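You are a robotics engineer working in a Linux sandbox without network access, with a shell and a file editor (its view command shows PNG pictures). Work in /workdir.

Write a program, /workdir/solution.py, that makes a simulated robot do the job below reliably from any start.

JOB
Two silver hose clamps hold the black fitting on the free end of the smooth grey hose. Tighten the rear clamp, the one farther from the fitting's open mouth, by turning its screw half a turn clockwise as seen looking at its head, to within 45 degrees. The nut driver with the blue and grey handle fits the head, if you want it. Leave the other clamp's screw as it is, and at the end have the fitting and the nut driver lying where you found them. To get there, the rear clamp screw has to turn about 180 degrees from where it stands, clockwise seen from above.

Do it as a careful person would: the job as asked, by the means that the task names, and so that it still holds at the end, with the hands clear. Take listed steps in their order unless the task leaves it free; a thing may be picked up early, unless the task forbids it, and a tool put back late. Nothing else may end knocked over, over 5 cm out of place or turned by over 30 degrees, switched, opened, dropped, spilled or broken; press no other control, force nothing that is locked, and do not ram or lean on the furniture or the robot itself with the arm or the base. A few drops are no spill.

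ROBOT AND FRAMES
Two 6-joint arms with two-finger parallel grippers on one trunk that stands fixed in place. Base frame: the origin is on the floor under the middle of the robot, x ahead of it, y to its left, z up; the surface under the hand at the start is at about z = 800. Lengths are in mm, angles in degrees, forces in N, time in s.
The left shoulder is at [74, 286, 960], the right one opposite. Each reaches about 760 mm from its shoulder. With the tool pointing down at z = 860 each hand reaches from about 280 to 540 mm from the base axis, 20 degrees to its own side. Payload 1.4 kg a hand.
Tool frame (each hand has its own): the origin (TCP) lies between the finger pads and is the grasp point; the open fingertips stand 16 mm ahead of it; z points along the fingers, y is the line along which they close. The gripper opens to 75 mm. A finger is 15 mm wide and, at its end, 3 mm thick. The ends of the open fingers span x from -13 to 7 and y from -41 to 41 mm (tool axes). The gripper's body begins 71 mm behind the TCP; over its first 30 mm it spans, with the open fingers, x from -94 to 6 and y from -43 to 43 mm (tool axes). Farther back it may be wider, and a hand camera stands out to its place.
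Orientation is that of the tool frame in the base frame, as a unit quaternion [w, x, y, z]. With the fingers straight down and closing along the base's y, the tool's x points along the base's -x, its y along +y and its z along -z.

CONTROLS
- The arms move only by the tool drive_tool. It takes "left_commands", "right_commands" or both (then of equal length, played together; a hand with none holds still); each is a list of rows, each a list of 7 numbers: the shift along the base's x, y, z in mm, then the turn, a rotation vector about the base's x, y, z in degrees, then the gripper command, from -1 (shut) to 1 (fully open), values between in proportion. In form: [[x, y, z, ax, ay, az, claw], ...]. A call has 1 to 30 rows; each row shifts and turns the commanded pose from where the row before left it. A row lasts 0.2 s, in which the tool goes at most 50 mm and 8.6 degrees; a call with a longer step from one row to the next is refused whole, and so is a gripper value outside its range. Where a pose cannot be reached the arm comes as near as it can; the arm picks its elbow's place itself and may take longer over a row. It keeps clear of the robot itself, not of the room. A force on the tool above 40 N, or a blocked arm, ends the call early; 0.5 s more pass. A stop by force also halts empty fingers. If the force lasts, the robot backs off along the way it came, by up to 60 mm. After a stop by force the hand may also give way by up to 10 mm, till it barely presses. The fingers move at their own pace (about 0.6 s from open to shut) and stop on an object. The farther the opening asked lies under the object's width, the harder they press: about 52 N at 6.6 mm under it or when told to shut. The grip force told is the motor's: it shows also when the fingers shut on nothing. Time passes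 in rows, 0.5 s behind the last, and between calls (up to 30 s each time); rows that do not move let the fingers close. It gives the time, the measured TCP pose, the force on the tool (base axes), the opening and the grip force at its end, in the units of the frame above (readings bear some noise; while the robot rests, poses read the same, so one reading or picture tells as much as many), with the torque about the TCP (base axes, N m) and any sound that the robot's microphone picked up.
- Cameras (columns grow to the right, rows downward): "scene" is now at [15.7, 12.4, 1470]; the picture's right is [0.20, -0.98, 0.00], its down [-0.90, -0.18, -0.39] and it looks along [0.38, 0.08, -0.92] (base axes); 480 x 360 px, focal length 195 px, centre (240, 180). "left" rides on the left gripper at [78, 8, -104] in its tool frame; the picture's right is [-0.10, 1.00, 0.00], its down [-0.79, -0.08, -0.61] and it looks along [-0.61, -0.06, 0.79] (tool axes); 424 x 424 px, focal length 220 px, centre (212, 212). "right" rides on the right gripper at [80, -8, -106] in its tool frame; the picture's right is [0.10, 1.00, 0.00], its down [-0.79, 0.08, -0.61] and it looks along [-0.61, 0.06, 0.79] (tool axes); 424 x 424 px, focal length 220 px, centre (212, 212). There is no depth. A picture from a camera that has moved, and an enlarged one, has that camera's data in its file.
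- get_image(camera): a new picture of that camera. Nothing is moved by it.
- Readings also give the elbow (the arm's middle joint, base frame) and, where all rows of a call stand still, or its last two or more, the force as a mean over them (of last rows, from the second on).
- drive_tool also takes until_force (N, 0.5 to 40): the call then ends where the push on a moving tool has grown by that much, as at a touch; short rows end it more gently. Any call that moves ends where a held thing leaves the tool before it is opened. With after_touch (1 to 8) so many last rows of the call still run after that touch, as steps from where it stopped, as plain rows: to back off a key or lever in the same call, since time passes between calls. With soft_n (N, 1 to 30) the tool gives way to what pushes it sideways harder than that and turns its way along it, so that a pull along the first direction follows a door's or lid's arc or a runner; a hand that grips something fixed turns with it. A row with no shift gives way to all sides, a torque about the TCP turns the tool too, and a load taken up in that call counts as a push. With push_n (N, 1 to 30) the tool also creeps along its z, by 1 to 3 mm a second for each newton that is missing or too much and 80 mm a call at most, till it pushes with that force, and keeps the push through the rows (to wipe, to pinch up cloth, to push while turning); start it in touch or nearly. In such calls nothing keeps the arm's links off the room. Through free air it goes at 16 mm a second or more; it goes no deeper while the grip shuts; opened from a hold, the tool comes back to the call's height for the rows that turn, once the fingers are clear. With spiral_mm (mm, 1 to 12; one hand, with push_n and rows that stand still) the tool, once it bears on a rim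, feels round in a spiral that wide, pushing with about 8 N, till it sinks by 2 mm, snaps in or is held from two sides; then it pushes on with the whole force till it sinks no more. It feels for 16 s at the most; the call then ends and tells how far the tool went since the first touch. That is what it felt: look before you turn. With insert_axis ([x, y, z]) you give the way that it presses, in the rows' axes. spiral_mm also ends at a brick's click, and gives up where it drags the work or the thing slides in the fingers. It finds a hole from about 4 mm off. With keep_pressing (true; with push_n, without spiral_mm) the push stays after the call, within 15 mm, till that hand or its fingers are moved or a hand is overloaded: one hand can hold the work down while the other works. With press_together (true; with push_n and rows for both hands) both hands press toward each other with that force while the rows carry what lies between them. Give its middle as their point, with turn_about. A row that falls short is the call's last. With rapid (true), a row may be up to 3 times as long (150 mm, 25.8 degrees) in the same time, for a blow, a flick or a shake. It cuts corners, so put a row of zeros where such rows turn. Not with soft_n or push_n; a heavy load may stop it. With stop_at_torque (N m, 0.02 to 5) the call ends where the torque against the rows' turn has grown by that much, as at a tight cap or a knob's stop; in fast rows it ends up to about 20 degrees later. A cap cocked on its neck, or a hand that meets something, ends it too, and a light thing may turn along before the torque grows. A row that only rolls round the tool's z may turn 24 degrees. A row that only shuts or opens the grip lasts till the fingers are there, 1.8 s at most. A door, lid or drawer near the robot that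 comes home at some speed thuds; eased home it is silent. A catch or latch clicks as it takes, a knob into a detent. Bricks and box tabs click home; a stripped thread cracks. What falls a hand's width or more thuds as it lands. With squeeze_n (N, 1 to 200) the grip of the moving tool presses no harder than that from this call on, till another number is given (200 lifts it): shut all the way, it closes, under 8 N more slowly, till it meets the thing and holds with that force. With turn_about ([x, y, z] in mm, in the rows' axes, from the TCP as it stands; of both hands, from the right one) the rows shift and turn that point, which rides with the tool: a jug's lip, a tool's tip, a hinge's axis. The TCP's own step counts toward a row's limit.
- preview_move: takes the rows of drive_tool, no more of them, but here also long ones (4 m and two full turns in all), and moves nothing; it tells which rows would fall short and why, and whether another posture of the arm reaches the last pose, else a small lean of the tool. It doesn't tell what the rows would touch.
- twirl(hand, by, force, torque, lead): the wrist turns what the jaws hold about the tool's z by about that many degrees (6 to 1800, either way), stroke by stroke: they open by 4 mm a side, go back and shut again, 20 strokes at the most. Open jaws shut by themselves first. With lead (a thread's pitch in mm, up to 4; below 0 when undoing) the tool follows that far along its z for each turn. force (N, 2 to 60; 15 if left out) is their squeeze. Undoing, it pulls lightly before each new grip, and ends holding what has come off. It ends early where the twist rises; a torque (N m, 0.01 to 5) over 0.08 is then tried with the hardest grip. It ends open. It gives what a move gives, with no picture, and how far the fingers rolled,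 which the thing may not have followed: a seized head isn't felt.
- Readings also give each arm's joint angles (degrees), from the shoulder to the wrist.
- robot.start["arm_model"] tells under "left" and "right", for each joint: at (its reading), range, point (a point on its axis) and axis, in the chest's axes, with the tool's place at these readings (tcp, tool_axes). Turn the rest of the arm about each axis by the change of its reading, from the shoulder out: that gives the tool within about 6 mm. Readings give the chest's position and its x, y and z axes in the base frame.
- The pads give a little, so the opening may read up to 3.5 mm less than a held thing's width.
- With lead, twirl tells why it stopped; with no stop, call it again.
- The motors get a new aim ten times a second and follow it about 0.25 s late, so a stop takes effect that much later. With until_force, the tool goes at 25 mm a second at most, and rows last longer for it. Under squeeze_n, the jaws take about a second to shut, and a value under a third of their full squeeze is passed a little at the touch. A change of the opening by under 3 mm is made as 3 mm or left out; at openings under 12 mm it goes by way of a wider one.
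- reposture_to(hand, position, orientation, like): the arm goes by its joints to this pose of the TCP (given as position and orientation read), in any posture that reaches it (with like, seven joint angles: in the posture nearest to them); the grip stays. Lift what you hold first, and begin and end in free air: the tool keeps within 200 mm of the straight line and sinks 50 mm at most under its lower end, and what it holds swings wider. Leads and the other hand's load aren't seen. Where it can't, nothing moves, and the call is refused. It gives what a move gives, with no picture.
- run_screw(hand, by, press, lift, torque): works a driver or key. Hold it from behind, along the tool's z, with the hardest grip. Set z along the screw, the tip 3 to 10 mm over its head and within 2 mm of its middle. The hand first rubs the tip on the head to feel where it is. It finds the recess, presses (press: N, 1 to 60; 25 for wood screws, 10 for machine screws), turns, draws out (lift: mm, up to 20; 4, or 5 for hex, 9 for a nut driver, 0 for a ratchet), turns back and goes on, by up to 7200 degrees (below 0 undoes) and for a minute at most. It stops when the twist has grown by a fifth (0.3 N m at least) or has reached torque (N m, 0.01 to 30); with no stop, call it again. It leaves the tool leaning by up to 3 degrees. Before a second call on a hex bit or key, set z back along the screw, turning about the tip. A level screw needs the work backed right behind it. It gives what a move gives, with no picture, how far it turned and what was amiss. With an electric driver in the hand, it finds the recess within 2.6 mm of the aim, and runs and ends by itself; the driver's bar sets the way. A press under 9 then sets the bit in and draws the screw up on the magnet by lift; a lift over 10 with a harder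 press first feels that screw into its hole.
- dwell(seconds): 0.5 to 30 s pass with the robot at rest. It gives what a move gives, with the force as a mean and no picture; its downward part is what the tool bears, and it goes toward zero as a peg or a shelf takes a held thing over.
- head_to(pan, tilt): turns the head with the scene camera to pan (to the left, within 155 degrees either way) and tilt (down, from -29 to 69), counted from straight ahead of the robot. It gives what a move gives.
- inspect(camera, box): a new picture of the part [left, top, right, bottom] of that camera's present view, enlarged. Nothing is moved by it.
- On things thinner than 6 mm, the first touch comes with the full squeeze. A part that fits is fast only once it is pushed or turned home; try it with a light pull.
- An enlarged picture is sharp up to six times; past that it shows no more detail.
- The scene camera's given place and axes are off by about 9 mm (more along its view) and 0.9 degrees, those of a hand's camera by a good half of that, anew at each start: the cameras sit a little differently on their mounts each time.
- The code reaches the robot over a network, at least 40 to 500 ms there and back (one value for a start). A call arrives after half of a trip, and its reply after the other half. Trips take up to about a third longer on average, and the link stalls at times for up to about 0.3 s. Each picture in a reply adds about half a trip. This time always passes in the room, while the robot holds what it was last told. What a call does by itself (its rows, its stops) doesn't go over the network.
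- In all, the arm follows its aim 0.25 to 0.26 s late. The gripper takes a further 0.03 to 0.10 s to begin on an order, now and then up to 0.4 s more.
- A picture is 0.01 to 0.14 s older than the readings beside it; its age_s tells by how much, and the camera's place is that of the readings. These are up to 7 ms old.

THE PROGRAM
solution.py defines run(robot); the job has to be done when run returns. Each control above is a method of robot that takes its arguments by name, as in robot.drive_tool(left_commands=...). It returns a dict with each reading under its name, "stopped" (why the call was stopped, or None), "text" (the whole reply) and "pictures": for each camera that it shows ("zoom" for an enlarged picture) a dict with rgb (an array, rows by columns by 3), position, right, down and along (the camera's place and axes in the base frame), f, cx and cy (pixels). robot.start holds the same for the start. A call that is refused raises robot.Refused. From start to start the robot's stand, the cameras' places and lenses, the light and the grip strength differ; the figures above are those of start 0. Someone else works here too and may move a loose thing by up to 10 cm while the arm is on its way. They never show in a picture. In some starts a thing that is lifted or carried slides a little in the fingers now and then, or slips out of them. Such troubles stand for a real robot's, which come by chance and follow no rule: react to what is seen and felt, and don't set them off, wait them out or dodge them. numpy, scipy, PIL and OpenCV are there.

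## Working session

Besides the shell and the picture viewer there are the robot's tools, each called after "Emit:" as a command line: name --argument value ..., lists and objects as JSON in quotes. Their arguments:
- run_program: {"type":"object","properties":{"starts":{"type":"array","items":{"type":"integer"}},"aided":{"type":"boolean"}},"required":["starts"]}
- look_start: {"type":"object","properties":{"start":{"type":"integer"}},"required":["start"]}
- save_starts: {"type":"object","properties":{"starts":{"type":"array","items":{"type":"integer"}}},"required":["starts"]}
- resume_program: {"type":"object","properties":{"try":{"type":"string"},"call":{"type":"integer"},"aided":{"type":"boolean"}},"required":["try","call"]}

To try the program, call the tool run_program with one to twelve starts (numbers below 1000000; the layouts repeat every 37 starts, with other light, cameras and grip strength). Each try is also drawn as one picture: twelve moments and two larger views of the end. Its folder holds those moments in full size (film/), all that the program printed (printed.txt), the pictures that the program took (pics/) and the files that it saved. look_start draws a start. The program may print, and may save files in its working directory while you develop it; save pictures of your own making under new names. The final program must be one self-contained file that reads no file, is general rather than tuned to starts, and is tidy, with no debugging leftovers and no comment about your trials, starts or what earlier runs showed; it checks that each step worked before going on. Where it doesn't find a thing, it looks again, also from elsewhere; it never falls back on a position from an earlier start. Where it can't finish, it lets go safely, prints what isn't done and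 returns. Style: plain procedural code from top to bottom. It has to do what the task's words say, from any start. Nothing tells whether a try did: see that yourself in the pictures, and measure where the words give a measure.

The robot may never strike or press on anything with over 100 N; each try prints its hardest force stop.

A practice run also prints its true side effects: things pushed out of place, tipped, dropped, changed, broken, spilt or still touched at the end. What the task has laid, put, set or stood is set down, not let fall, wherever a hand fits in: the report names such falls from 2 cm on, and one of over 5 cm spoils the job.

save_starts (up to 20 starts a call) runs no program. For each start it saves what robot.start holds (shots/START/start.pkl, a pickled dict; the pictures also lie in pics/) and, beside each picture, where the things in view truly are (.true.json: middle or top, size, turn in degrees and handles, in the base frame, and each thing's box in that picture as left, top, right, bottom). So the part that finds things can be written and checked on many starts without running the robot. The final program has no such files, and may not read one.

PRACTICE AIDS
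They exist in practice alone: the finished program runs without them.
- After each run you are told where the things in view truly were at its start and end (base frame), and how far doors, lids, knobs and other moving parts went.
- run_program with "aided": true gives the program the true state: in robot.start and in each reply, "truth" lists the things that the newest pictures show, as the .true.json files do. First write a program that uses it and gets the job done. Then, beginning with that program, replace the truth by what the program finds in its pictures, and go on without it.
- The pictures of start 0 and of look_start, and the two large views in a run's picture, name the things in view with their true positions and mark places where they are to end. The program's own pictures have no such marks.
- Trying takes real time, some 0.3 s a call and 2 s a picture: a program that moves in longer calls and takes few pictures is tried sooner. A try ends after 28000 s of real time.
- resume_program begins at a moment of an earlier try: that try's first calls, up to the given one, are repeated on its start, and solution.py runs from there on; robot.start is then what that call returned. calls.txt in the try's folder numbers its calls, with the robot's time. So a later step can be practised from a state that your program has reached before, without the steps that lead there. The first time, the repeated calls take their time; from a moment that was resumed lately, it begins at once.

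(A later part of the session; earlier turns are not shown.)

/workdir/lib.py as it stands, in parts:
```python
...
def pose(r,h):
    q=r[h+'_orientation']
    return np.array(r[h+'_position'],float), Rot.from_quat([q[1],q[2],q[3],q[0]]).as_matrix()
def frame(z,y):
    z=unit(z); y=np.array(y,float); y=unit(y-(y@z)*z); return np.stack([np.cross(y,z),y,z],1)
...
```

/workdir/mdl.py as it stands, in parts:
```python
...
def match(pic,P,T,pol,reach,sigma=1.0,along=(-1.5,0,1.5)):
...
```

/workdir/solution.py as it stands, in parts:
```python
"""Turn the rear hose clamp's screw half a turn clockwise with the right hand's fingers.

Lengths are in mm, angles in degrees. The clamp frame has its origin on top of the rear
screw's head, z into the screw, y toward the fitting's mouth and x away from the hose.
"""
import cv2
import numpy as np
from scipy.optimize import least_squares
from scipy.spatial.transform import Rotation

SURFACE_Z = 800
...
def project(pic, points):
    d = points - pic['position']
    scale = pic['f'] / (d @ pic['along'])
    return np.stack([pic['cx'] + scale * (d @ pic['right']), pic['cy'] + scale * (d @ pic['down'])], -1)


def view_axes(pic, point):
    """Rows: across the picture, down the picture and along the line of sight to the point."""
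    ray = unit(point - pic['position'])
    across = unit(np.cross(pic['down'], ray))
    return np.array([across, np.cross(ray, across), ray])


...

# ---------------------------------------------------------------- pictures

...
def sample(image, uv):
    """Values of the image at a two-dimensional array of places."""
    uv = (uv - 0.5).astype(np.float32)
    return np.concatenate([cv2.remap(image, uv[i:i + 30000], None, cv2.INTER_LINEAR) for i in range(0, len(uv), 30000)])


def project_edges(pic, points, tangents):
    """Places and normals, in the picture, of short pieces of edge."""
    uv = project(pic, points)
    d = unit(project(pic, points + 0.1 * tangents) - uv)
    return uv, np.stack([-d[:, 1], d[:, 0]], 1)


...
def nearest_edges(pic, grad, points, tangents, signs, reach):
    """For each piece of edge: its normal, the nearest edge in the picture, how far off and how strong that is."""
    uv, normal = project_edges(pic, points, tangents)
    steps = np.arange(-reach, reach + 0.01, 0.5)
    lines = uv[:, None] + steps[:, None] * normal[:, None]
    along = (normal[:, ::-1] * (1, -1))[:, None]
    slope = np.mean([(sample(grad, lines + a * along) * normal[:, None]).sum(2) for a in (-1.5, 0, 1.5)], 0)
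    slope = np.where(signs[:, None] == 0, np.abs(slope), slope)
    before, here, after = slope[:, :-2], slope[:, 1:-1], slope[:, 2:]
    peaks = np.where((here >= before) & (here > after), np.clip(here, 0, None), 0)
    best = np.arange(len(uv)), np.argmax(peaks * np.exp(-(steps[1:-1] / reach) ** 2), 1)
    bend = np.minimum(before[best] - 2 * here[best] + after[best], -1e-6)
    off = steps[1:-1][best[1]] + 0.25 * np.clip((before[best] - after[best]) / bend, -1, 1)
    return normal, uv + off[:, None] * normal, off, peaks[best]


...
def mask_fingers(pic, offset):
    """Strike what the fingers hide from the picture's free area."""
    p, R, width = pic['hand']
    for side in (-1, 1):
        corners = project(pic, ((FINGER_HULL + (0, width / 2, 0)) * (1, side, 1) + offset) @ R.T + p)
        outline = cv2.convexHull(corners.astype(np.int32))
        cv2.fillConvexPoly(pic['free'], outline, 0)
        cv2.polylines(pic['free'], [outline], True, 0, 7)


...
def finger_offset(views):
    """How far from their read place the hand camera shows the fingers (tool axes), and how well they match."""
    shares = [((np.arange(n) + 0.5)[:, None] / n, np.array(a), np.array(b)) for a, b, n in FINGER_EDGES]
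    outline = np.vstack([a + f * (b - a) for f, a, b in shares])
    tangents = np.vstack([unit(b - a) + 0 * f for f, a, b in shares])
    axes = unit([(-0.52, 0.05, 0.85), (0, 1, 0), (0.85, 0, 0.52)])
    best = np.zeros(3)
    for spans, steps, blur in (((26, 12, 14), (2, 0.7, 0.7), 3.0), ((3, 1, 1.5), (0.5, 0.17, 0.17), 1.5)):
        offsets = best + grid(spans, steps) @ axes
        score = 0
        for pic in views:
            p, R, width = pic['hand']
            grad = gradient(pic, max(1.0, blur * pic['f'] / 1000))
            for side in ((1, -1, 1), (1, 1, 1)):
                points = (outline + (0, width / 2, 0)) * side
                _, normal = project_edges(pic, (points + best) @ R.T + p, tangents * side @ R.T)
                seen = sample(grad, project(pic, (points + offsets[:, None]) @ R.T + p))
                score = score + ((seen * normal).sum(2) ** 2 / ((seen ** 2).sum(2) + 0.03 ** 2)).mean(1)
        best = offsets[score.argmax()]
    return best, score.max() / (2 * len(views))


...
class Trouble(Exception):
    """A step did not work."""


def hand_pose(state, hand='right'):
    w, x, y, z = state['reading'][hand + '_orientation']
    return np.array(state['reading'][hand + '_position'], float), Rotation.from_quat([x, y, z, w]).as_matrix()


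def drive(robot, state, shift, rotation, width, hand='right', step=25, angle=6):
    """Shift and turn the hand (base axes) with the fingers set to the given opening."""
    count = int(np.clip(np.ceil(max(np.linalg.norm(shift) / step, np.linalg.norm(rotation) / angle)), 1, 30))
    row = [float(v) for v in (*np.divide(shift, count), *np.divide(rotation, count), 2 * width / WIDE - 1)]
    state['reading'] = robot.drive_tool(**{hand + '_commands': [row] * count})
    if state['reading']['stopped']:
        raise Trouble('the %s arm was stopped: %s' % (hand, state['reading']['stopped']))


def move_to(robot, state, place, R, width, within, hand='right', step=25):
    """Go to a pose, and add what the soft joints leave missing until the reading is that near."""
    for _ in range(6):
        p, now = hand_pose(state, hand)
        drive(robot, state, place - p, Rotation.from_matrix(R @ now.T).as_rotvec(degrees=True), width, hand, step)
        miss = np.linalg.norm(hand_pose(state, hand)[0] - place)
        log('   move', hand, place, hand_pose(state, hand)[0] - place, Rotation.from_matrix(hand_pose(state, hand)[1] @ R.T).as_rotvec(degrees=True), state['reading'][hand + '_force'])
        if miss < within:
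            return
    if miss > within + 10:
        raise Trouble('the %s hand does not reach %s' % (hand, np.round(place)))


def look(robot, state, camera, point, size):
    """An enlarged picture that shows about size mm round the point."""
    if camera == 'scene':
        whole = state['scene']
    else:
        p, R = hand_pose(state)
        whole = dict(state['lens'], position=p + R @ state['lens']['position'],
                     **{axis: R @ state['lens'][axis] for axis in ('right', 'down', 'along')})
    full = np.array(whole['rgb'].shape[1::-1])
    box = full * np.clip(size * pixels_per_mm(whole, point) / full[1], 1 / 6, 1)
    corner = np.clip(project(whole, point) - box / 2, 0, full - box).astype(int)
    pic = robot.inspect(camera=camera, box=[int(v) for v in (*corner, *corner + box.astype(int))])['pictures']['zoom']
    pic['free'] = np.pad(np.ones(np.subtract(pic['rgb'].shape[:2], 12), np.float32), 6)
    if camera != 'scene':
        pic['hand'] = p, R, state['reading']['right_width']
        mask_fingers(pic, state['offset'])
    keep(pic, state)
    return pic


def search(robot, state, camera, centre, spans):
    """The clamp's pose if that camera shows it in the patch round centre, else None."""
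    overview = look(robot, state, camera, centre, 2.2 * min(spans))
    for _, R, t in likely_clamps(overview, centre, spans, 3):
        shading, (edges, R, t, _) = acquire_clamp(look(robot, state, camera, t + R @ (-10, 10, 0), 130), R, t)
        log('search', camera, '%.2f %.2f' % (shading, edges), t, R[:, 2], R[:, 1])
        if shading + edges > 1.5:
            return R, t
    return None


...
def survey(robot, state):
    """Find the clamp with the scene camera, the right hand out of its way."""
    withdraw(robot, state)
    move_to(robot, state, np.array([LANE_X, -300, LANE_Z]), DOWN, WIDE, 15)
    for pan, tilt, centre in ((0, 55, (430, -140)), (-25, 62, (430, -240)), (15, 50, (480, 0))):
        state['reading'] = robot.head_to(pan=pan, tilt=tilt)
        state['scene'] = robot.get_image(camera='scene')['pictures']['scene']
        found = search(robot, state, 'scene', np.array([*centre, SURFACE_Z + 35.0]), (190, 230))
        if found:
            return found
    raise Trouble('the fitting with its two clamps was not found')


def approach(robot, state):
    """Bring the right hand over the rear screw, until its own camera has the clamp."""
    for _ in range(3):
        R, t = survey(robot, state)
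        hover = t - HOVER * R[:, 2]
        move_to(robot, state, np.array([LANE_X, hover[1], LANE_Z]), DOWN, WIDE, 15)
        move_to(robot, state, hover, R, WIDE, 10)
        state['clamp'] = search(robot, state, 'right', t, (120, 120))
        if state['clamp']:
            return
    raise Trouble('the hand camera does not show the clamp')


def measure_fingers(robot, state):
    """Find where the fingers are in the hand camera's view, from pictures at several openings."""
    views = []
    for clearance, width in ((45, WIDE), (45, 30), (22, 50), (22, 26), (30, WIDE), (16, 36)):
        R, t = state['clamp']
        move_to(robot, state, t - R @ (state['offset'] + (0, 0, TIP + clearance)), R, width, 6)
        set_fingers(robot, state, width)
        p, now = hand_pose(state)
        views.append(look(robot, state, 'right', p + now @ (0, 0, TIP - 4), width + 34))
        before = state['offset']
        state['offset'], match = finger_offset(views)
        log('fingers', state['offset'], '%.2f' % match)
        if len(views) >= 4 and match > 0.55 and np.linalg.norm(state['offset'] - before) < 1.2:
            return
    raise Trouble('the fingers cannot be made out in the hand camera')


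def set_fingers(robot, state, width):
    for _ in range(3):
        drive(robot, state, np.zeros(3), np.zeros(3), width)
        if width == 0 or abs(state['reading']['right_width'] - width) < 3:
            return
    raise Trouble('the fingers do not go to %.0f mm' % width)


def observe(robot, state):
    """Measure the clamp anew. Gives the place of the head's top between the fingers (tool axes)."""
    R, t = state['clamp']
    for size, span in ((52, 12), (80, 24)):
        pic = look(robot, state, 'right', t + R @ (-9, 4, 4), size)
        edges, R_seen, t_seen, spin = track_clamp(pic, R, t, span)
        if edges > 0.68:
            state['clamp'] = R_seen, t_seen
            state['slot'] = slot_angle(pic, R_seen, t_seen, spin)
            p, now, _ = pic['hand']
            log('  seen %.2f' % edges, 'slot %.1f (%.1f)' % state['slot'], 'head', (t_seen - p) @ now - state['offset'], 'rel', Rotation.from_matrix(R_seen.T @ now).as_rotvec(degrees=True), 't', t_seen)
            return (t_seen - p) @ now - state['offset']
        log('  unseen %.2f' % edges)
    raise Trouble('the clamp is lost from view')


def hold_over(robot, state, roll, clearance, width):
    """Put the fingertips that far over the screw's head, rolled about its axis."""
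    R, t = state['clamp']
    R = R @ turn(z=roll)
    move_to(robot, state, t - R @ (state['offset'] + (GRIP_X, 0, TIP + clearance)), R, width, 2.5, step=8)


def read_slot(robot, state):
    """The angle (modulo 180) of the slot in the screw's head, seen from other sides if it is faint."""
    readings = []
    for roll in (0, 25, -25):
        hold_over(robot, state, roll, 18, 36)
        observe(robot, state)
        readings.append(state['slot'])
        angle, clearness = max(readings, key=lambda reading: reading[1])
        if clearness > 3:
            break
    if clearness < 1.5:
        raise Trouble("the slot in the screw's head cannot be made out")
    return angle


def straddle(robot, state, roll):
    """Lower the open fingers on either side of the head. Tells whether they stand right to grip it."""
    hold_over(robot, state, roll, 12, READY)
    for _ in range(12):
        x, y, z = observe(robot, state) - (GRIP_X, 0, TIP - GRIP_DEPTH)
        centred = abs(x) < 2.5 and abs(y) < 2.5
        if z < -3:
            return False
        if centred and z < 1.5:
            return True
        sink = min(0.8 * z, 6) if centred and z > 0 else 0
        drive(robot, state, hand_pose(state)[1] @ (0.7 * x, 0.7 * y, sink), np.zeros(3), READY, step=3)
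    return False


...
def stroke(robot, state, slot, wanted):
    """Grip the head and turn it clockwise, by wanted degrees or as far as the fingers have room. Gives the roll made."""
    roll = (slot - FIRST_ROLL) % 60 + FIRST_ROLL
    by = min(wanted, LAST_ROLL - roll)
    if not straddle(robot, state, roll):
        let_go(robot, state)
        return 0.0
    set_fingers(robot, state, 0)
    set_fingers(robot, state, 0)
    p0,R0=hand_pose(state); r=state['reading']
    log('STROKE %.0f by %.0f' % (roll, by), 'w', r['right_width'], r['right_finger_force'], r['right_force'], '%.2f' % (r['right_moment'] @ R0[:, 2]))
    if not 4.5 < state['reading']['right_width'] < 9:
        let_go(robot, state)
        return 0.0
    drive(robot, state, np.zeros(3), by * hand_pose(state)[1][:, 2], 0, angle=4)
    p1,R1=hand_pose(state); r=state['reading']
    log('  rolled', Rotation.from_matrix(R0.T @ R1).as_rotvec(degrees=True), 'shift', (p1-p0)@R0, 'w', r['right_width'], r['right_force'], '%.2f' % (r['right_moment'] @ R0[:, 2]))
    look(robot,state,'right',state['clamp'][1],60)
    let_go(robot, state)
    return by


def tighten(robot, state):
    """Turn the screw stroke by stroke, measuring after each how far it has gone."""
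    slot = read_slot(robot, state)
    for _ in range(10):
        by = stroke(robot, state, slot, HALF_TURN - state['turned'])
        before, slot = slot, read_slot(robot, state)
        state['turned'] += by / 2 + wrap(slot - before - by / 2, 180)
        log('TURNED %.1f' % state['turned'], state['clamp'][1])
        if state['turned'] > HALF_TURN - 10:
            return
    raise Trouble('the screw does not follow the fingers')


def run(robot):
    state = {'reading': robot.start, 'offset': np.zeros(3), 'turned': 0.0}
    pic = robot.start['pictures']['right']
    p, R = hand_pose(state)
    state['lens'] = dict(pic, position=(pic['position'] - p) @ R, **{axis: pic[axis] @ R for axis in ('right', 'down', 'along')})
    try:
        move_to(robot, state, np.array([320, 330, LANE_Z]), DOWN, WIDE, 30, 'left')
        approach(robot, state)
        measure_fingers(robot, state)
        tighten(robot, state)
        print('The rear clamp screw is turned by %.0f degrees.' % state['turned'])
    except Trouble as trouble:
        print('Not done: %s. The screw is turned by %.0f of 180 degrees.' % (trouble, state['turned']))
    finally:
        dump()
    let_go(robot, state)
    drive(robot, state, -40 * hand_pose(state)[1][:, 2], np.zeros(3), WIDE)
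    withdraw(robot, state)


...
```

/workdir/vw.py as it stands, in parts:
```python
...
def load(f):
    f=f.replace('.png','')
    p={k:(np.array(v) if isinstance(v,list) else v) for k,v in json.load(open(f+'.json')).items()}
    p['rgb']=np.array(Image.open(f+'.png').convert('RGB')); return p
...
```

```bash
cd /workdir && cat > final.py <<'E'
"""Turn the rear hose clamp's screw half a turn clockwise with the right hand's fingers.

The scene camera finds the fitting. The hand camera then measures the screw's head against the
fingertips. The fingers turn the hexagon in short strokes, and after each stroke the slot in
the head tells how far the screw has really gone. The nut driver is left where it lies.

Lengths are in mm, angles in degrees. A clamp's pose is a rotation R and a place t in the base
frame. Its own frame has the origin on top of the rear screw's head, z into the screw, y toward
the fitting's mouth and x away from the hose.
"""
import cv2
import numpy as np
from scipy.optimize import least_squares
from scipy.spatial.transform import Rotation

HALF_TURN = 180
SURFACE_Z = 800
LANE_X, LANE_Z = 230, 1000          # close to the trunk, the hand passes sideways clear of the room
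DOWN = np.diag([-1.0, 1.0, -1.0])   # fingers straight down
WIDE, READY, LOOSE = 75, 20, 14     # openings: full, going down round the head, coming off it
TIP = np.array([1.0, 0, 16])        # the middle of the fingertips in the tool frame
GRIP_DEPTH = 3.0                    # the fingertips under the top of the head
FIRST_ROLL, LAST_ROLL = -35, 50     # between these rolls the fingers stay clear of the band

# The rear and the front band: radius, centre, angle of one slot, angle from slot to slot.
BANDS = ((13.7, (-17.3, 0.0, 15.45), -0.4, 12.17), (12.05, (-19.0, 15.6, 15.65), -4.2, 12.15))
BAND_WIDTH = 11.4
HEAD_RADIUS, HEAD_HEIGHT, FLANGE_RADIUS = 4.62, 4.9, 5.06

# A finger in the tool frame, y counted outward from its pad: the outline of its end
# (from, to, number of samples) and the corners of its whole bulk.
FINGER_EDGES = (((7.15, 3.13, 13.6), (7.35, 6.64, -7.4), 14), ((6.0, 0, 15.4), (-3.2, 0, 15.4), 7),
                ((-4.25, 0, 15.0), (-12.7, 0, 4.9), 7), ((6.4, 0.2, 15.95), (6.6, 2.1, 16.05), 10))
FINGER_BULK = np.array([(x, y, z) for x, thick, z in ((7, 3, 16), (-4, 3, 16), (8, 9, -14), (10, 16, -34),
                                                      (-35, 12, -20)) for y in (0, thick)], float)
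CAMERA_AXES = ('right', 'down', 'along')


class Trouble(Exception):
    """A step did not work."""


# ---------------------------------------------------------------- geometry

def unit(v):
    v = np.asarray(v, float)
    return v / np.linalg.norm(v, axis=-1, keepdims=True)


def turn(x=0.0, y=0.0, z=0.0):
    return Rotation.from_rotvec([x, y, z], degrees=True).as_matrix()


def wrap(angle, period):
    return (angle + period / 2) % period - period / 2


def ring(radius, angle, z=0.0):
    a = np.radians(angle)
    return np.stack(np.broadcast_arrays(radius * np.cos(a), radius * np.sin(a), z), -1)


def grid(spans, steps):
    axes = [np.arange(-span, span + 1e-6, step) for span, step in zip(spans, steps)]
    return np.stack(np.meshgrid(*axes, indexing='ij'), -1).reshape(-1, len(axes))


# ---------------------------------------------------------------- pictures

def project(pic, points):
    d = points - pic['position']
    scale = pic['f'] / (d @ pic['along'])
    return np.stack([pic['cx'] + scale * (d @ pic['right']), pic['cy'] + scale * (d @ pic['down'])], -1)


def project_edges(pic, points, tangents):
    """Places and normals, in the picture, of short pieces of edge."""
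    uv = project(pic, points)
    d = unit(project(pic, points + 0.1 * tangents) - uv)
    return uv, np.stack([-d[:, 1], d[:, 0]], 1)


def view_axes(pic, point):
    """Rows: across the picture, down the picture and along the line of sight to the point."""
    ray = unit(point - pic['position'])
    across = unit(np.cross(pic['down'], ray))
    return np.array([across, np.cross(ray, across), ray])


def pixels_per_mm(pic, point):
    return pic['f'] / ((point - pic['position']) @ pic['along'])


def picture_size(pic):
    return np.array(pic['rgb'].shape[1::-1])


def brightness(pic, blur):
    return cv2.GaussianBlur(np.sqrt(pic['rgb'].astype(np.float32).mean(2) + 4), (0, 0), blur)


def gradient(pic, blur):
    grey = brightness(pic, blur)
    return np.dstack([cv2.Sobel(grey, cv2.CV_32F, dx, 1 - dx, scale=1 / 8) for dx in (1, 0)])


def sample(image, uv):
    """Values of the image at a two-dimensional array of places."""
    parts = np.array_split((uv - 0.5).astype(np.float32), 1 + len(uv) // 30000)
    return np.concatenate([cv2.remap(image, part, None, cv2.INTER_LINEAR) for part in parts])


# ---------------------------------------------------------------- the clamps' shape

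def pieces(a, b, normal, signed):
    """Pieces of edge from a to b. Columns: middle, tangent, surface normal, whether the bright side is known."""
    return np.c_[(a + b) / 2, unit(b - a), np.broadcast_to(normal, a.shape), np.full(len(a), signed)]


def band_edges():
    """The rims and the slanted slots of both bands."""
    out = []
    for radius, centre, first, pitch in BANDS:
        rim = np.arange(-70, 100, 5.0)
        slots = first + pitch * np.arange(-5, 8)

        def outward(angle):
            return -ring(1, angle)[:, [1, 2, 0]]

        def on_band(angle, y):
            return centre + radius * outward(angle) + (0, y, 0)

        def on_slot(along, across):
            return on_band(slots + np.degrees((0.46 * across - 0.72 * along) / radius), 2.85 * along)

        for side in (-1, 1):
            y = side * BAND_WIDTH / 2
            out.append(pieces(on_band(rim - side, y), on_band(rim + side, y), outward(rim), True))
            out.append(pieces(on_slot(side, 0.3 * side), on_slot(side, -0.3 * side), outward(slots), True))
            out += [pieces(on_slot(f - 0.1 * side, side), on_slot(f + 0.1 * side, side), outward(slots), True)
                    for f in (-0.5, 0.5)]
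    return np.vstack(out)


def head_edges(spin):
    """The flange and the chamfered hexagon of the rear screw, turned by spin."""
    up = np.array([0, 0, -1.0])
    around = np.arange(0, 360, 10.0)
    corners = spin + 30 + 60 * np.arange(6.0)
    sides = ring(1, corners + 30)
    out = [pieces(ring(FLANGE_RADIUS, around - 1, HEAD_HEIGHT), ring(FLANGE_RADIUS, around + 1, HEAD_HEIGHT),
                  ring(0.8, around) + 0.6 * up, False)]
    for radius, z, normal in ((HEAD_RADIUS - 0.55, 0, up), (HEAD_RADIUS, 0.92, unit(sides + up)),
                              (HEAD_RADIUS, HEAD_HEIGHT, sides)):
        a, b = ring(radius, corners, z), ring(radius, corners + 60, z)
        out += [pieces(a + (b - a) * (f - 0.01), a + (b - a) * (f + 0.01), normal, False)
                for f in (0.15, 0.3, 0.7, 0.85)]
    out += [pieces(ring(HEAD_RADIUS, corners, z), ring(HEAD_RADIUS, corners, z + 0.1), ring(1, corners), False)
            for z in (1.8, 2.8, 3.8)]
    return np.vstack(out)


def clamp_shades():
    """Places with how bright they are: grey hose, silver bands and head, black fitting, dark bench."""
    profile = ((-26, 11.5, 0.7), (-20, 11.5, 0.7), (-14, 11.5, 0.7), (-8.5, 11.5, 0.6), (-4, 13.7, 1), (0, 13.7, 0.8),
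               (4, 13.7, 1), (7.8, 11.5, 0.55), (11.5, 12, 1), (15.5, 12, 0.8), (19.5, 12, 1), (24, 15, 0.3),
               (29, 16, 0.25), (36, 13, 0.25), (44, 12, 0.2), (52, 12, 0.2))
    out = [(-18 - radius * np.sin(a), y, 15.5 - radius * np.cos(a), shade)
           for y, radius, shade in profile for a in np.radians([-25, 0, 20, 40])]
    out += [(x, y, z, 0.95) for x in (-1.5, 1.5) for y in (-1.5, 1.5) for z in (0, 3)]
    out += [(x, y, 15, shade) for x, shade in ((-46, 0.35), (-38, 0.35), (16, 0.2)) for y in range(-20, 41, 6)]
    out += [(0, y, 12, 0.15) for y in (-26, -20, -14, -10, 26, 32)]
    out = np.array(out)
    return out[:, :3], unit(out[:, 3] - out[:, 3].mean())


# ---------------------------------------------------------------- finding the clamps by their shades

def match_shades(pic, places, turns):
    """For each place the best correlation with the clamps' shades, and the turn that gives it."""
    points, shades = clamp_shades()
    grey = brightness(pic, max(0.7, 1.2 * pixels_per_mm(pic, places.mean(0))))
    scores = []
    for R in turns:
        seen = sample(grey, project(pic, places[:, None] + points @ R.T))
        seen -= seen.mean(1, keepdims=True)
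        scores.append(seen @ shades / np.sqrt((seen ** 2).sum(1) + len(shades)))
    return np.max(scores, 0), np.array(turns)[np.argmax(scores, 0)]


def refine_shades(pic, R, t):
    """The correlation and the pose near R, t that suits the shades best."""
    for size in (2, 1):
        places = t + size * grid((3, 3), (1, 1)) @ view_axes(pic, t)[:2]
        scores, turns = match_shades(pic, places, [R @ turn(*size * a) for a in grid((6, 6, 4), (6, 6, 4))])
        R, t = turns[scores.argmax()], places[scores.argmax()]
    return scores.max(), R, t


def likely_clamps(pic, centre, spans):
    """The likeliest poses in a level patch round centre, lying any way round with the rear screw up."""
    places = centre + grid((*spans, 0), (3, 3, 1))
    uv = project(pic, places)
    places = places[((uv > 0) & (uv < picture_size(pic))).all(1)]
    if not len(places):
        return []
    scores, turns = match_shades(pic, places, [turn(z=yaw) @ DOWN for yaw in range(0, 360, 15)])
    found = []
    for _ in range(3):
        best = scores.argmax()
        found.append(refine_shades(pic, turns[best], places[best]))
        scores[np.linalg.norm(places - places[best], axis=1) < 25] = -1
    return [pose for _, *pose in sorted(found, key=lambda f: -f[0])]


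# ---------------------------------------------------------------- measuring the clamps by their edges

def facing(pic, R, t, edges, behind_screw=False):
    """The edges that face the camera; of those that lie behind the screw, the ones it does not hide."""
    points = edges[:, :3]
    sight = unit((pic['position'] - t) @ R - points)
    keep = (sight * edges[:, 6:9]).sum(1) > 0.3
    if behind_screw:
        for z in (0.5, 2.5, 4.5, 7, 10, 14, 18):
            way = (z - points[:, 2]) / sight[:, 2]
            keep &= (way < 0) | (np.linalg.norm(points[:, :2] + way[:, None] * sight[:, :2], axis=1) > 5.8)
    return edges[keep]


def in_view(pic, R, t, edges):
    """The edges that lie in the picture's free area."""
    u, v = np.clip(project(pic, edges[:, :3] @ R.T + t), 0, picture_size(pic) - 1).astype(int).T
    return edges[pic['free'][v, u] > 0]


def edge_guesses(pic, R, t, span, depths):
    """The likeliest places and spins (modulo 60), within span of t across the view and at these depths."""
    step = max(1, round(0.3 * pixels_per_mm(pic, t)))
    reach = int(span * pixels_per_mm(pic, t) / step) * step
    pad = reach + 2
    grad = gradient(pic, 1.0)
    grad /= np.sqrt((grad ** 2).sum(2, keepdims=True) + 0.15 ** 2)
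    slack = cv2.getStructuringElement(cv2.MORPH_ELLIPSE, (2 * step + 1, 2 * step + 1))
    directions = ring(1, np.arange(0, 360, 15))[:, :2].astype(np.float32)
    signed = np.where(pic['free'] > 0, [cv2.dilate(np.clip(grad @ d, 0, 1) ** 4, slack) for d in directions], 0.3)
    signed = np.pad(signed, ((0, 0), (2 * pad, 2 * pad), (2 * pad, 2 * pad)), constant_values=0.3)
    either = np.maximum(signed[:12], signed[12:])

    def votes(edges, place, maps):
        uv, normal = project_edges(pic, edges[:, :3] @ R.T + place, edges[:, 3:6] @ R.T)
        uv = np.clip(uv, -pad, picture_size(pic) + pad).astype(int) + 2 * pad
        bins = np.round(np.degrees(np.arctan2(normal[:, 1], normal[:, 0])) / 15).astype(int) % len(maps)
        return np.mean([maps[k, v - reach:v + reach + 1:step, u - reach:u + reach + 1:step]
                        for (u, v), k in zip(uv, bins)], 0)

    spins = np.arange(0, 60, 10.0)
    found = []
    for depth in depths:
        place = t + depth * view_axes(pic, t)[2]
        heads = np.array([votes(facing(pic, R, place, head_edges(spin)), place, either) for spin in spins])
        score = heads.max(0) + votes(facing(pic, R, place, band_edges(), True), place, signed)
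        for v, u in np.argwhere(score == cv2.dilate(score, np.ones((7, 7)))):
            across, down = (np.array([u, v]) * step - reach) / pixels_per_mm(pic, place)
            shifted = place + across * pic['right'] + down * pic['down']
            found.append((score[v, u], shifted, spins[heads[:, v, u].argmax()]))
    return [guess for _, *guess in sorted(found, key=lambda f: -f[0])[:4]]


def nearest_edges(pic, grad, R, t, edges, reach):
    """For each piece of edge: its normal, the nearest edge in the picture, how far off and how strong that is."""
    uv, normal = project_edges(pic, edges[:, :3] @ R.T + t, edges[:, 3:6] @ R.T)
    steps = np.arange(-reach, reach + 0.01, 0.5)
    lines = uv[:, None] + steps[:, None] * normal[:, None]
    along = (normal[:, ::-1] * (1, -1))[:, None]
    slope = np.mean([(sample(grad, lines + a * along) * normal[:, None]).sum(2) for a in (-1.5, 0, 1.5)], 0)
    slope = np.where(edges[:, 9:] > 0, slope, np.abs(slope))
    before, here, after = slope[:, :-2], slope[:, 1:-1], slope[:, 2:]
    peaks = np.where((here >= before) & (here > after), np.clip(here, 0, None), 0)
    best = np.arange(len(uv)), np.argmax(peaks * np.exp(-(steps[1:-1] / reach) ** 2), 1)
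    bend = np.minimum(before[best] - 2 * here[best] + after[best], -1e-6)
    off = steps[1:-1][best[1]] + 0.25 * np.clip((before[best] - after[best]) / bend, -1, 1)
    return normal, uv + off[:, None] * normal, off, peaks[best]


def fit_edges(pic, R, t, spin):
    """Pull the shape on to the picture's edges. Gives the share of edges met, the pose and the spin."""
    grad = gradient(pic, 1.0)
    guess = R, t, spin
    for reach in (7, 5, 4, 3, 2, 2):
        bands = in_view(pic, R, t, facing(pic, R, t, band_edges(), True))
        head = in_view(pic, R, t, facing(pic, R, t, head_edges(spin)))
        if len(bands) < 50 or len(head) < 25:
            return 0.0, *guess
        normal, goal, off, strength = nearest_edges(pic, grad, R, t, np.vstack([bands, head]), reach)
        weight = np.sqrt(np.clip(strength / 0.3, 0, 1))

        def misses(x):
            points = np.vstack([bands[:, :3], head[:, :3] @ turn(z=10 * x[6]).T])
            uv = project(pic, points @ (R @ turn(*3 * x[:3])).T + t + x[3:6])
            return np.r_[weight * ((uv - goal) * normal).sum(1), 0.1 * x]

        x = least_squares(misses, np.zeros(7), loss='cauchy', f_scale=reach / 3, max_nfev=8).x
        R, t, spin = R @ turn(*3 * x[:3]), t + x[3:6], spin + 10 * x[6]
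    if Rotation.from_matrix(R @ guess[0].T).magnitude() > np.radians(20):
        return 0.0, *guess
    met = (np.abs(off) < 1) & (weight > 0.4)
    return 0.6 * met[:len(bands)].mean() + 0.4 * met[len(bands):].mean(), R, t, spin


def track_clamp(pic, R, t, span, depths=(-7, 0, 7)):
    """The best fit for a clamp whose turn is known and whose place is known to within span."""
    return max((fit_edges(pic, R, *guess) for guess in edge_guesses(pic, R, t, span, depths)), key=lambda f: f[0])


def acquire_clamp(pic, R, t):
    """Fit a clamp whose pose is known only roughly. Gives shades' and edges' scores summed, and the pose."""
    places = t + grid((36, 36), (2, 2)) @ view_axes(pic, t)[:2]
    scores, turns = match_shades(pic, places, [R @ turn(z=yaw) for yaw in (-10, 0, 10)])
    shading, R, t = refine_shades(pic, turns[scores.argmax()], places[scores.argmax()])
    depths = np.linalg.norm(t - pic['position']) * np.linspace(-0.1, 0.1, 7)
    _, R, t, _ = max((track_clamp(pic, R @ turn(y=tilt), t, 5, depths) for tilt in (-7, 0, 7)), key=lambda f: f[0])
    edges, R, t, _ = track_clamp(pic, R, t, 5)
    return shading + edges, R, t


def slot_angle(pic, R, t, spin):
    """Which of the hexagon's three directions the slot runs in, and how many times clearer it is than the next."""
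    grey = brightness(pic, 0.8)
    along, across = np.r_[-3.2:-1.4:18j, 1.4:3.2:18j], np.linspace(-0.9, 0.9, 19)
    evidence = []
    for angle in spin + np.array([0, 60, 120]):
        points = ring(along[:, None], angle) + ring(across[None], angle + 90)
        slope = np.diff(sample(grey, project(pic, points @ R.T + t)), axis=1)
        evidence.append(min(np.abs(np.median(half, 0)).sum() for half in np.split(slope, 2)))
    _, second, first = np.sort(evidence) + 0.1
    return wrap(spin + 60 * np.argmax(evidence), 180), first / second


# ---------------------------------------------------------------- the fingers in the hand camera

def mask_fingers(pic, offset):
    """Strike what the fingers hide from the picture's free area."""
    p, R, width = pic['hand']
    for side in (-1, 1):
        corners = project(pic, ((FINGER_BULK + (0, width / 2, 0)) * (1, side, 1) + offset) @ R.T + p)
        outline = cv2.convexHull(corners.astype(np.int32))
        cv2.fillConvexPoly(pic['free'], outline, 0)
        cv2.polylines(pic['free'], [outline], True, 0, 7)


def finger_offset(views):
    """How far from their read place the hand camera shows the fingers (tool axes), and how well they match."""
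    outline = np.vstack([np.linspace(a, b, 2 * n + 1)[1::2] for a, b, n in FINGER_EDGES])
    tangents = np.vstack([[unit(np.subtract(b, a))] * n for a, b, n in FINGER_EDGES])
    p, R, _ = views[0]['hand']
    axes = view_axes(views[0], p + R @ TIP) @ R
    best = np.zeros(3)
    for spans, steps, blur in (((14, 16, 28), (0.7, 0.7, 2), 3.0), ((1, 1.5, 3), (0.17, 0.17, 0.5), 1.5)):
        offsets = best + grid(spans, steps) @ axes
        score = 0
        for pic in views:
            p, R, width = pic['hand']
            grad = gradient(pic, max(1.0, blur * pic['f'] / 1000))
            for side in ((1, -1, 1), (1, 1, 1)):
                points = (outline + (0, width / 2, 0)) * side @ R.T + p
                _, normal = project_edges(pic, points + R @ best, tangents * side @ R.T)
                seen = sample(grad, project(pic, points + (offsets @ R.T)[:, None]))
                score = score + ((seen * normal).sum(2) ** 2 / ((seen ** 2).sum(2) + 0.03 ** 2)).mean(1)
        best = offsets[score.argmax()]
    return best, score.max() / (2 * len(views))


# ---------------------------------------------------------------- moving

def hand_pose(state, hand='right'):
    w, x, y, z = state['reading'][hand + '_orientation']
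    return np.array(state['reading'][hand + '_position'], float), Rotation.from_quat([x, y, z, w]).as_matrix()


def drive(robot, state, width, shift=(0, 0, 0), rotation=(0, 0, 0), hand='right', step=25, angle=6):
    """Shift and turn the hand (base axes) with the fingers told to the given opening."""
    count = int(np.clip(np.ceil(max(np.linalg.norm(shift) / step, np.linalg.norm(rotation) / angle)), 1, 30))
    claw = np.clip(2 * width / WIDE - 1, -1, 1)
    row = [float(v) for v in (*np.divide(shift, count), *np.divide(rotation, count), claw)]
    state['reading'] = robot.drive_tool(**{hand + '_commands': [row] * count})
    if state['reading']['stopped']:
        state['bumped'] = True
        raise Trouble('the %s arm was stopped (%s)' % (hand, state['reading']['stopped']))


def move_to(robot, state, place, R, width, within, hand='right', step=25):
    """Go to a pose, adding what the soft joints leave missing until the reading is that near."""
    for _ in range(6):
        p, now = hand_pose(state, hand)
        drive(robot, state, width, place - p, Rotation.from_matrix(R @ now.T).as_rotvec(degrees=True), hand, step)
        miss = np.linalg.norm(hand_pose(state, hand)[0] - place)
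        if miss < within:
            return
    if miss > within + 10:
        raise Trouble('the %s hand does not reach %s' % (hand, np.round(place)))


def set_fingers(robot, state, width):
    for _ in range(3):
        drive(robot, state, width)
        if abs(state['reading']['right_width'] - width) < 3:
            return
    raise Trouble('the fingers do not go to %.0f mm' % width)


def lift_off(robot, state, height):
    """Loosen the fingers and draw them back along their own axis."""
    width = max(LOOSE, state['reading']['right_width'])
    set_fingers(robot, state, width)
    p, R = hand_pose(state)
    move_to(robot, state, p - height * R[:, 2], R, width, 5, step=6)


def withdraw(robot, state):
    """Bring the right hand up and straight back to the lane."""
    if hand_pose(state)[0][2] < SURFACE_Z + 110:
        lift_off(robot, state, 40)
    move_to(robot, state, np.array([LANE_X, hand_pose(state)[0][1], LANE_Z]), DOWN, WIDE, 15)


def go_along_lane(robot, state, y):
    move_to(robot, state, np.array([LANE_X, y, LANE_Z]), DOWN, WIDE, 15)


def hold_over(robot, state, roll, clearance, width, within=2.5):
    """Put the fingertips that far over the screw's head, rolled about its axis."""
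    R, t = state['clamp']
    R = R @ turn(z=roll)
    move_to(robot, state, t - R @ (state['offset'] + TIP + (0, 0, clearance)), R, width, within, step=8)


# ---------------------------------------------------------------- looking

def camera_mount(state):
    """The right hand's camera in the tool frame."""
    pic = state['reading']['pictures']['right']
    p, R = hand_pose(state)
    return dict(pic, position=(pic['position'] - p) @ R, **{axis: pic[axis] @ R for axis in CAMERA_AXES})


def look(robot, state, camera, point, size):
    """An enlarged picture that shows about size mm round the point, with its free area."""
    mount = state['mount']
    p, R = hand_pose(state)
    on_hand = dict(mount, position=p + R @ mount['position'], **{axis: R @ mount[axis] for axis in CAMERA_AXES})
    whole = state['scene'] if camera == 'scene' else on_hand
    full = picture_size(whole)
    box = (full * np.clip(size * pixels_per_mm(whole, point) / full[1], 1 / 6, 1)).astype(int)
    corner = np.clip(project(whole, point) - box / 2, 0, full - box).astype(int)
    pic = robot.inspect(camera=camera, box=[int(v) for v in (*corner, *corner + box)])['pictures']['zoom']
    pic['free'] = np.pad(np.ones(picture_size(pic)[::-1] - 12, np.float32), 6)
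    if camera != 'scene':
        R = sum(np.outer(pic[axis], mount[axis]) for axis in CAMERA_AXES)
        pic['hand'] = pic['position'] - R @ mount['position'], R, state['reading']['right_width']
        mask_fingers(pic, state['offset'])
    return pic


def search(robot, state, camera, centre, spans):
    """The clamp's pose if that camera shows it in the patch round centre, else None."""
    for R, t in likely_clamps(look(robot, state, camera, centre, 2.2 * min(spans)), centre, spans):
        score, R, t = acquire_clamp(look(robot, state, camera, t + R @ (-10, 10, 0), 130), R, t)
        if score > 1.5:
            return R, t
    return None


def observe(robot, state):
    """Measure the clamp and the slot anew. Gives the top of the head as seen from the fingertips (tool axes)."""
    R, t = state['clamp']
    for size, span in ((52, 12), (80, 24)):
        pic = look(robot, state, 'right', t + R @ (-9, 4, 4), size)
        edges, seen_R, seen_t, spin = track_clamp(pic, R, t, span)
        if edges > 0.68:
            state['clamp'] = seen_R, seen_t
            state['slot_seen'] = slot_angle(pic, seen_R, seen_t, spin)
            p, now, _ = pic['hand']
            return (seen_t - p) @ now - state['offset'] - TIP
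    raise Trouble('the clamp is lost from view')


# ---------------------------------------------------------------- the steps of the job

def survey(robot, state):
    """Find the clamp on the bench: with the scene camera, else with the hand camera from the lane."""
    go_along_lane(robot, state, -300)
    for pan, tilt, x, y in ((0, 55, 430, -140), (-25, 62, 430, -240), (15, 50, 480, 0)):
        state['reading'] = robot.head_to(pan=pan, tilt=tilt)
        state['scene'] = robot.get_image(camera='scene')['pictures']['scene']
        found = search(robot, state, 'scene', np.array([x, y, SURFACE_Z + 35]), (190, 230))
        if found:
            return found
    for y in (-200, -60):
        go_along_lane(robot, state, y)
        found = search(robot, state, 'right', np.array([430, y, SURFACE_Z + 35]), (160, 160))
        if found:
            return found
    raise Trouble('the fitting with its two clamps was not found')


def approach(robot, state):
    """Bring the right hand from the lane over the rear screw, and find that again with the hand camera."""
    R, t = survey(robot, state)
    hover = t - 85 * R[:, 2]
    go_along_lane(robot, state, hover[1])
    move_to(robot, state, hover, R, WIDE, 10)
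    state['clamp'] = search(robot, state, 'right', t, (120, 120))
    if not state['clamp']:
        raise Trouble('the hand camera does not show the clamp')


def measure_fingers(robot, state):
    """Find where the fingers are in the hand camera's view, from pictures at several openings."""
    views = []
    for clearance, width in ((45, WIDE), (45, 30), (26, 50), (26, 26), (35, WIDE), (20, 36)):
        hold_over(robot, state, 0, clearance, width, 8)
        set_fingers(robot, state, width)
        p, R = hand_pose(state)
        views.append(look(robot, state, 'right', p + R @ (TIP - (0, 0, 4)), width + 34))
        before = state['offset']
        state['offset'], match = finger_offset(views)
        if len(views) >= 4 and match > 0.55 and np.linalg.norm(state['offset'] - before) < 1.2:
            return
    raise Trouble('the fingers cannot be made out in the hand camera')


def read_slot(robot, state):
    """The angle (modulo 180) of the slot in the head, seen from several sides until it is certain."""
    seen = []
    for roll in (0, 25, -25, 45, -10):
        hold_over(robot, state, roll, 18, 36)
        observe(robot, state)
        seen.append(state['slot_seen'])
        angle = max(seen, key=lambda s: s[1])[0]
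        odds = np.prod([clear if abs(wrap(other - angle, 180)) < 15 else 1 / clear for other, clear in seen])
        if odds > 10:
            return angle
    raise Trouble("the slot in the screw's head cannot be made out")


def measure_turn(robot, state):
    """Add to the screw's turn what the slot has moved since it was last read."""
    slot = read_slot(robot, state)
    if state['slot'] is None:
        state['found_at'] = state['clamp'][1]
    else:
        likely = state['rolled'] / 2
        state['turned'] += likely + wrap(slot - state['slot'] - likely, 180)
    state['slot'], state['rolled'] = slot, 0.0


def straddle(robot, state, roll):
    """Lower the open fingers on either side of the head. Tells whether they stand right to grip it."""
    hold_over(robot, state, roll, 12, READY)
    start, R = hand_pose(state)
    asked = 0.0
    for _ in range(12):
        x, y, z = observe(robot, state) + (0, 0, GRIP_DEPTH)
        centred = abs(x) < 2.5 and abs(y) < 2.5
        held_up = asked - (hand_pose(state)[0] - start) @ R[:, 2] > 14
        if z < -3 or held_up:
            return False
        if centred and z < 1.5:
            return True
        sink = min(0.8 * z, 6) if centred else 0
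        asked += sink
        drive(robot, state, READY, R @ (0.7 * x, 0.7 * y, sink), step=3)
    return False


def grip(robot, state):
    """Shut the fingers. Tells whether they hold something as wide as the head."""
    for _ in range(3):
        drive(robot, state, 0)
        if state['reading']['right_width'] < 9 and state['reading']['right_finger_force'] > 20:
            return state['reading']['right_width'] > 4.5
    return False


def stroke(robot, state):
    """Grip the head and turn it clockwise, by what is missing or as far as the fingers have room."""
    roll = (state['slot'] - FIRST_ROLL) % 60 + FIRST_ROLL
    if straddle(robot, state, roll) and grip(robot, state):
        state['rolled'] = min(HALF_TURN - state['turned'], LAST_ROLL - roll)
        drive(robot, state, 0, rotation=state['rolled'] * hand_pose(state)[1][:, 2], angle=4)
    lift_off(robot, state, 20)


def tighten(robot, state):
    """Turn the screw stroke by stroke until its slot shows the half turn."""
    measure_turn(robot, state)
    for _ in range(9):
        if state['turned'] > HALF_TURN - 10:
            return
        stroke(robot, state)
        measure_turn(robot, state)
    if state['turned'] <= HALF_TURN - 10:
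        raise Trouble('the screw does not follow the fingers')


def attempt(robot, state, *steps):
    """Take the steps in order. Tells whether all of them worked, and prints why if not."""
    try:
        for step in steps:
            step(robot, state)
    except (Trouble, robot.Refused) as trouble:
        print('A step failed: %s.' % trouble)
        return False
    return True


def park_left_hand(robot, state):
    move_to(robot, state, np.array([320, 330, LANE_Z]), DOWN, WIDE, 30, 'left')


def run(robot):
    state = {'reading': robot.start, 'offset': np.zeros(3), 'slot': None, 'rolled': 0.0, 'turned': 0.0, 'bumped': False}
    state['mount'] = camera_mount(state)
    done = False
    clear = attempt(robot, state, park_left_hand, withdraw)
    for _ in range(3):
        if done or not clear or state['bumped']:
            break
        done = attempt(robot, state, approach, measure_fingers, tighten)
        clear = attempt(robot, state, withdraw)

    if done and abs(state['turned'] - HALF_TURN) < 45:
        print('The rear clamp screw is turned by %.0f degrees.' % state['turned'])
    else:
        print('Not done: the rear clamp screw was last measured at %.0f of %d degrees.' % (state['turned'], HALF_TURN))
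    if done and np.linalg.norm(state['clamp'][1] - state['found_at']) > 25:
        print('Not done: the fitting no longer lies where it was found.')
    if not clear:
        print('Not done: the hands could not be drawn clear.')
E
cp final.py solution.py; awk 'length>120' final.py | wc -l
cat > t9.py <<'E'
import time,pickle,numpy as np
from final import *
np.set_printoptions(precision=1,suppress=True)
for s in (9,2):
    K=pickle.load(open(f'runs/014_start{s}/kept.pkl','rb'))
    t0=time.time(); print(finger_offset([k[0] for k in K[4:8]]),K[9][1]['offset'],time.time()-t0)
    for p,st,r in K[8:12]:
        q,R,t,spin=track_clamp(p,*st['clamp'],12); print('%.2f'%q,t,slot_angle(p,R,t,spin))
    c=likely_clamps(K[0][0],np.array([430,-140,835]),(190,230)); print(acquire_clamp(K[1][0],*c[0])[::2])
E
python3 t9.py
```

```text
0
(array([ 1.8, -0.2, -1.8]), np.float64(0.8305594567448283)) [ 1.9 -0.2 -1.7] 1.1499559879302979
0.90 [ 364.6 -111.   838.6] (np.float64(-0.07333416267677251), np.float32(17.85749))
0.92 [ 364.9 -110.6  839. ] (np.float64(0.44512541646687964), np.float32(10.022169))
0.92 [ 364.8 -110.4  838.7] (np.float64(0.07735300143698964), np.float32(13.894765))
0.90 [ 365.5 -110.1  838.8] (np.float64(0.4136792280035735), np.float32(14.154572))
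(np.float64(1.7021643190798392), array([378.7, -81.4, 820.4]))
(array([ 4. , -0.5,  2.6]), np.float64(0.794965211261305)) [ 4.1 -0.6  2.5] 1.1077265739440918
0.92 [ 409.7 -154.   831.2] (np.float64(-0.14372487610773987), np.float32(4.3724966))
0.92 [ 410.2 -154.2  831.6] (np.float64(-0.016586247195007786), np.float32(5.7768183))
0.94 [ 410.2 -154.1  831.8] (np.float64(-0.1848213005568482), np.float32(10.537544))
0.91 [ 410.3 -154.   832. ] (np.float64(-0.20000324116404045), np.float32(9.396319))
(np.float64(1.8153222898682047), array([ 434.5, -152.5,  841. ]))
```

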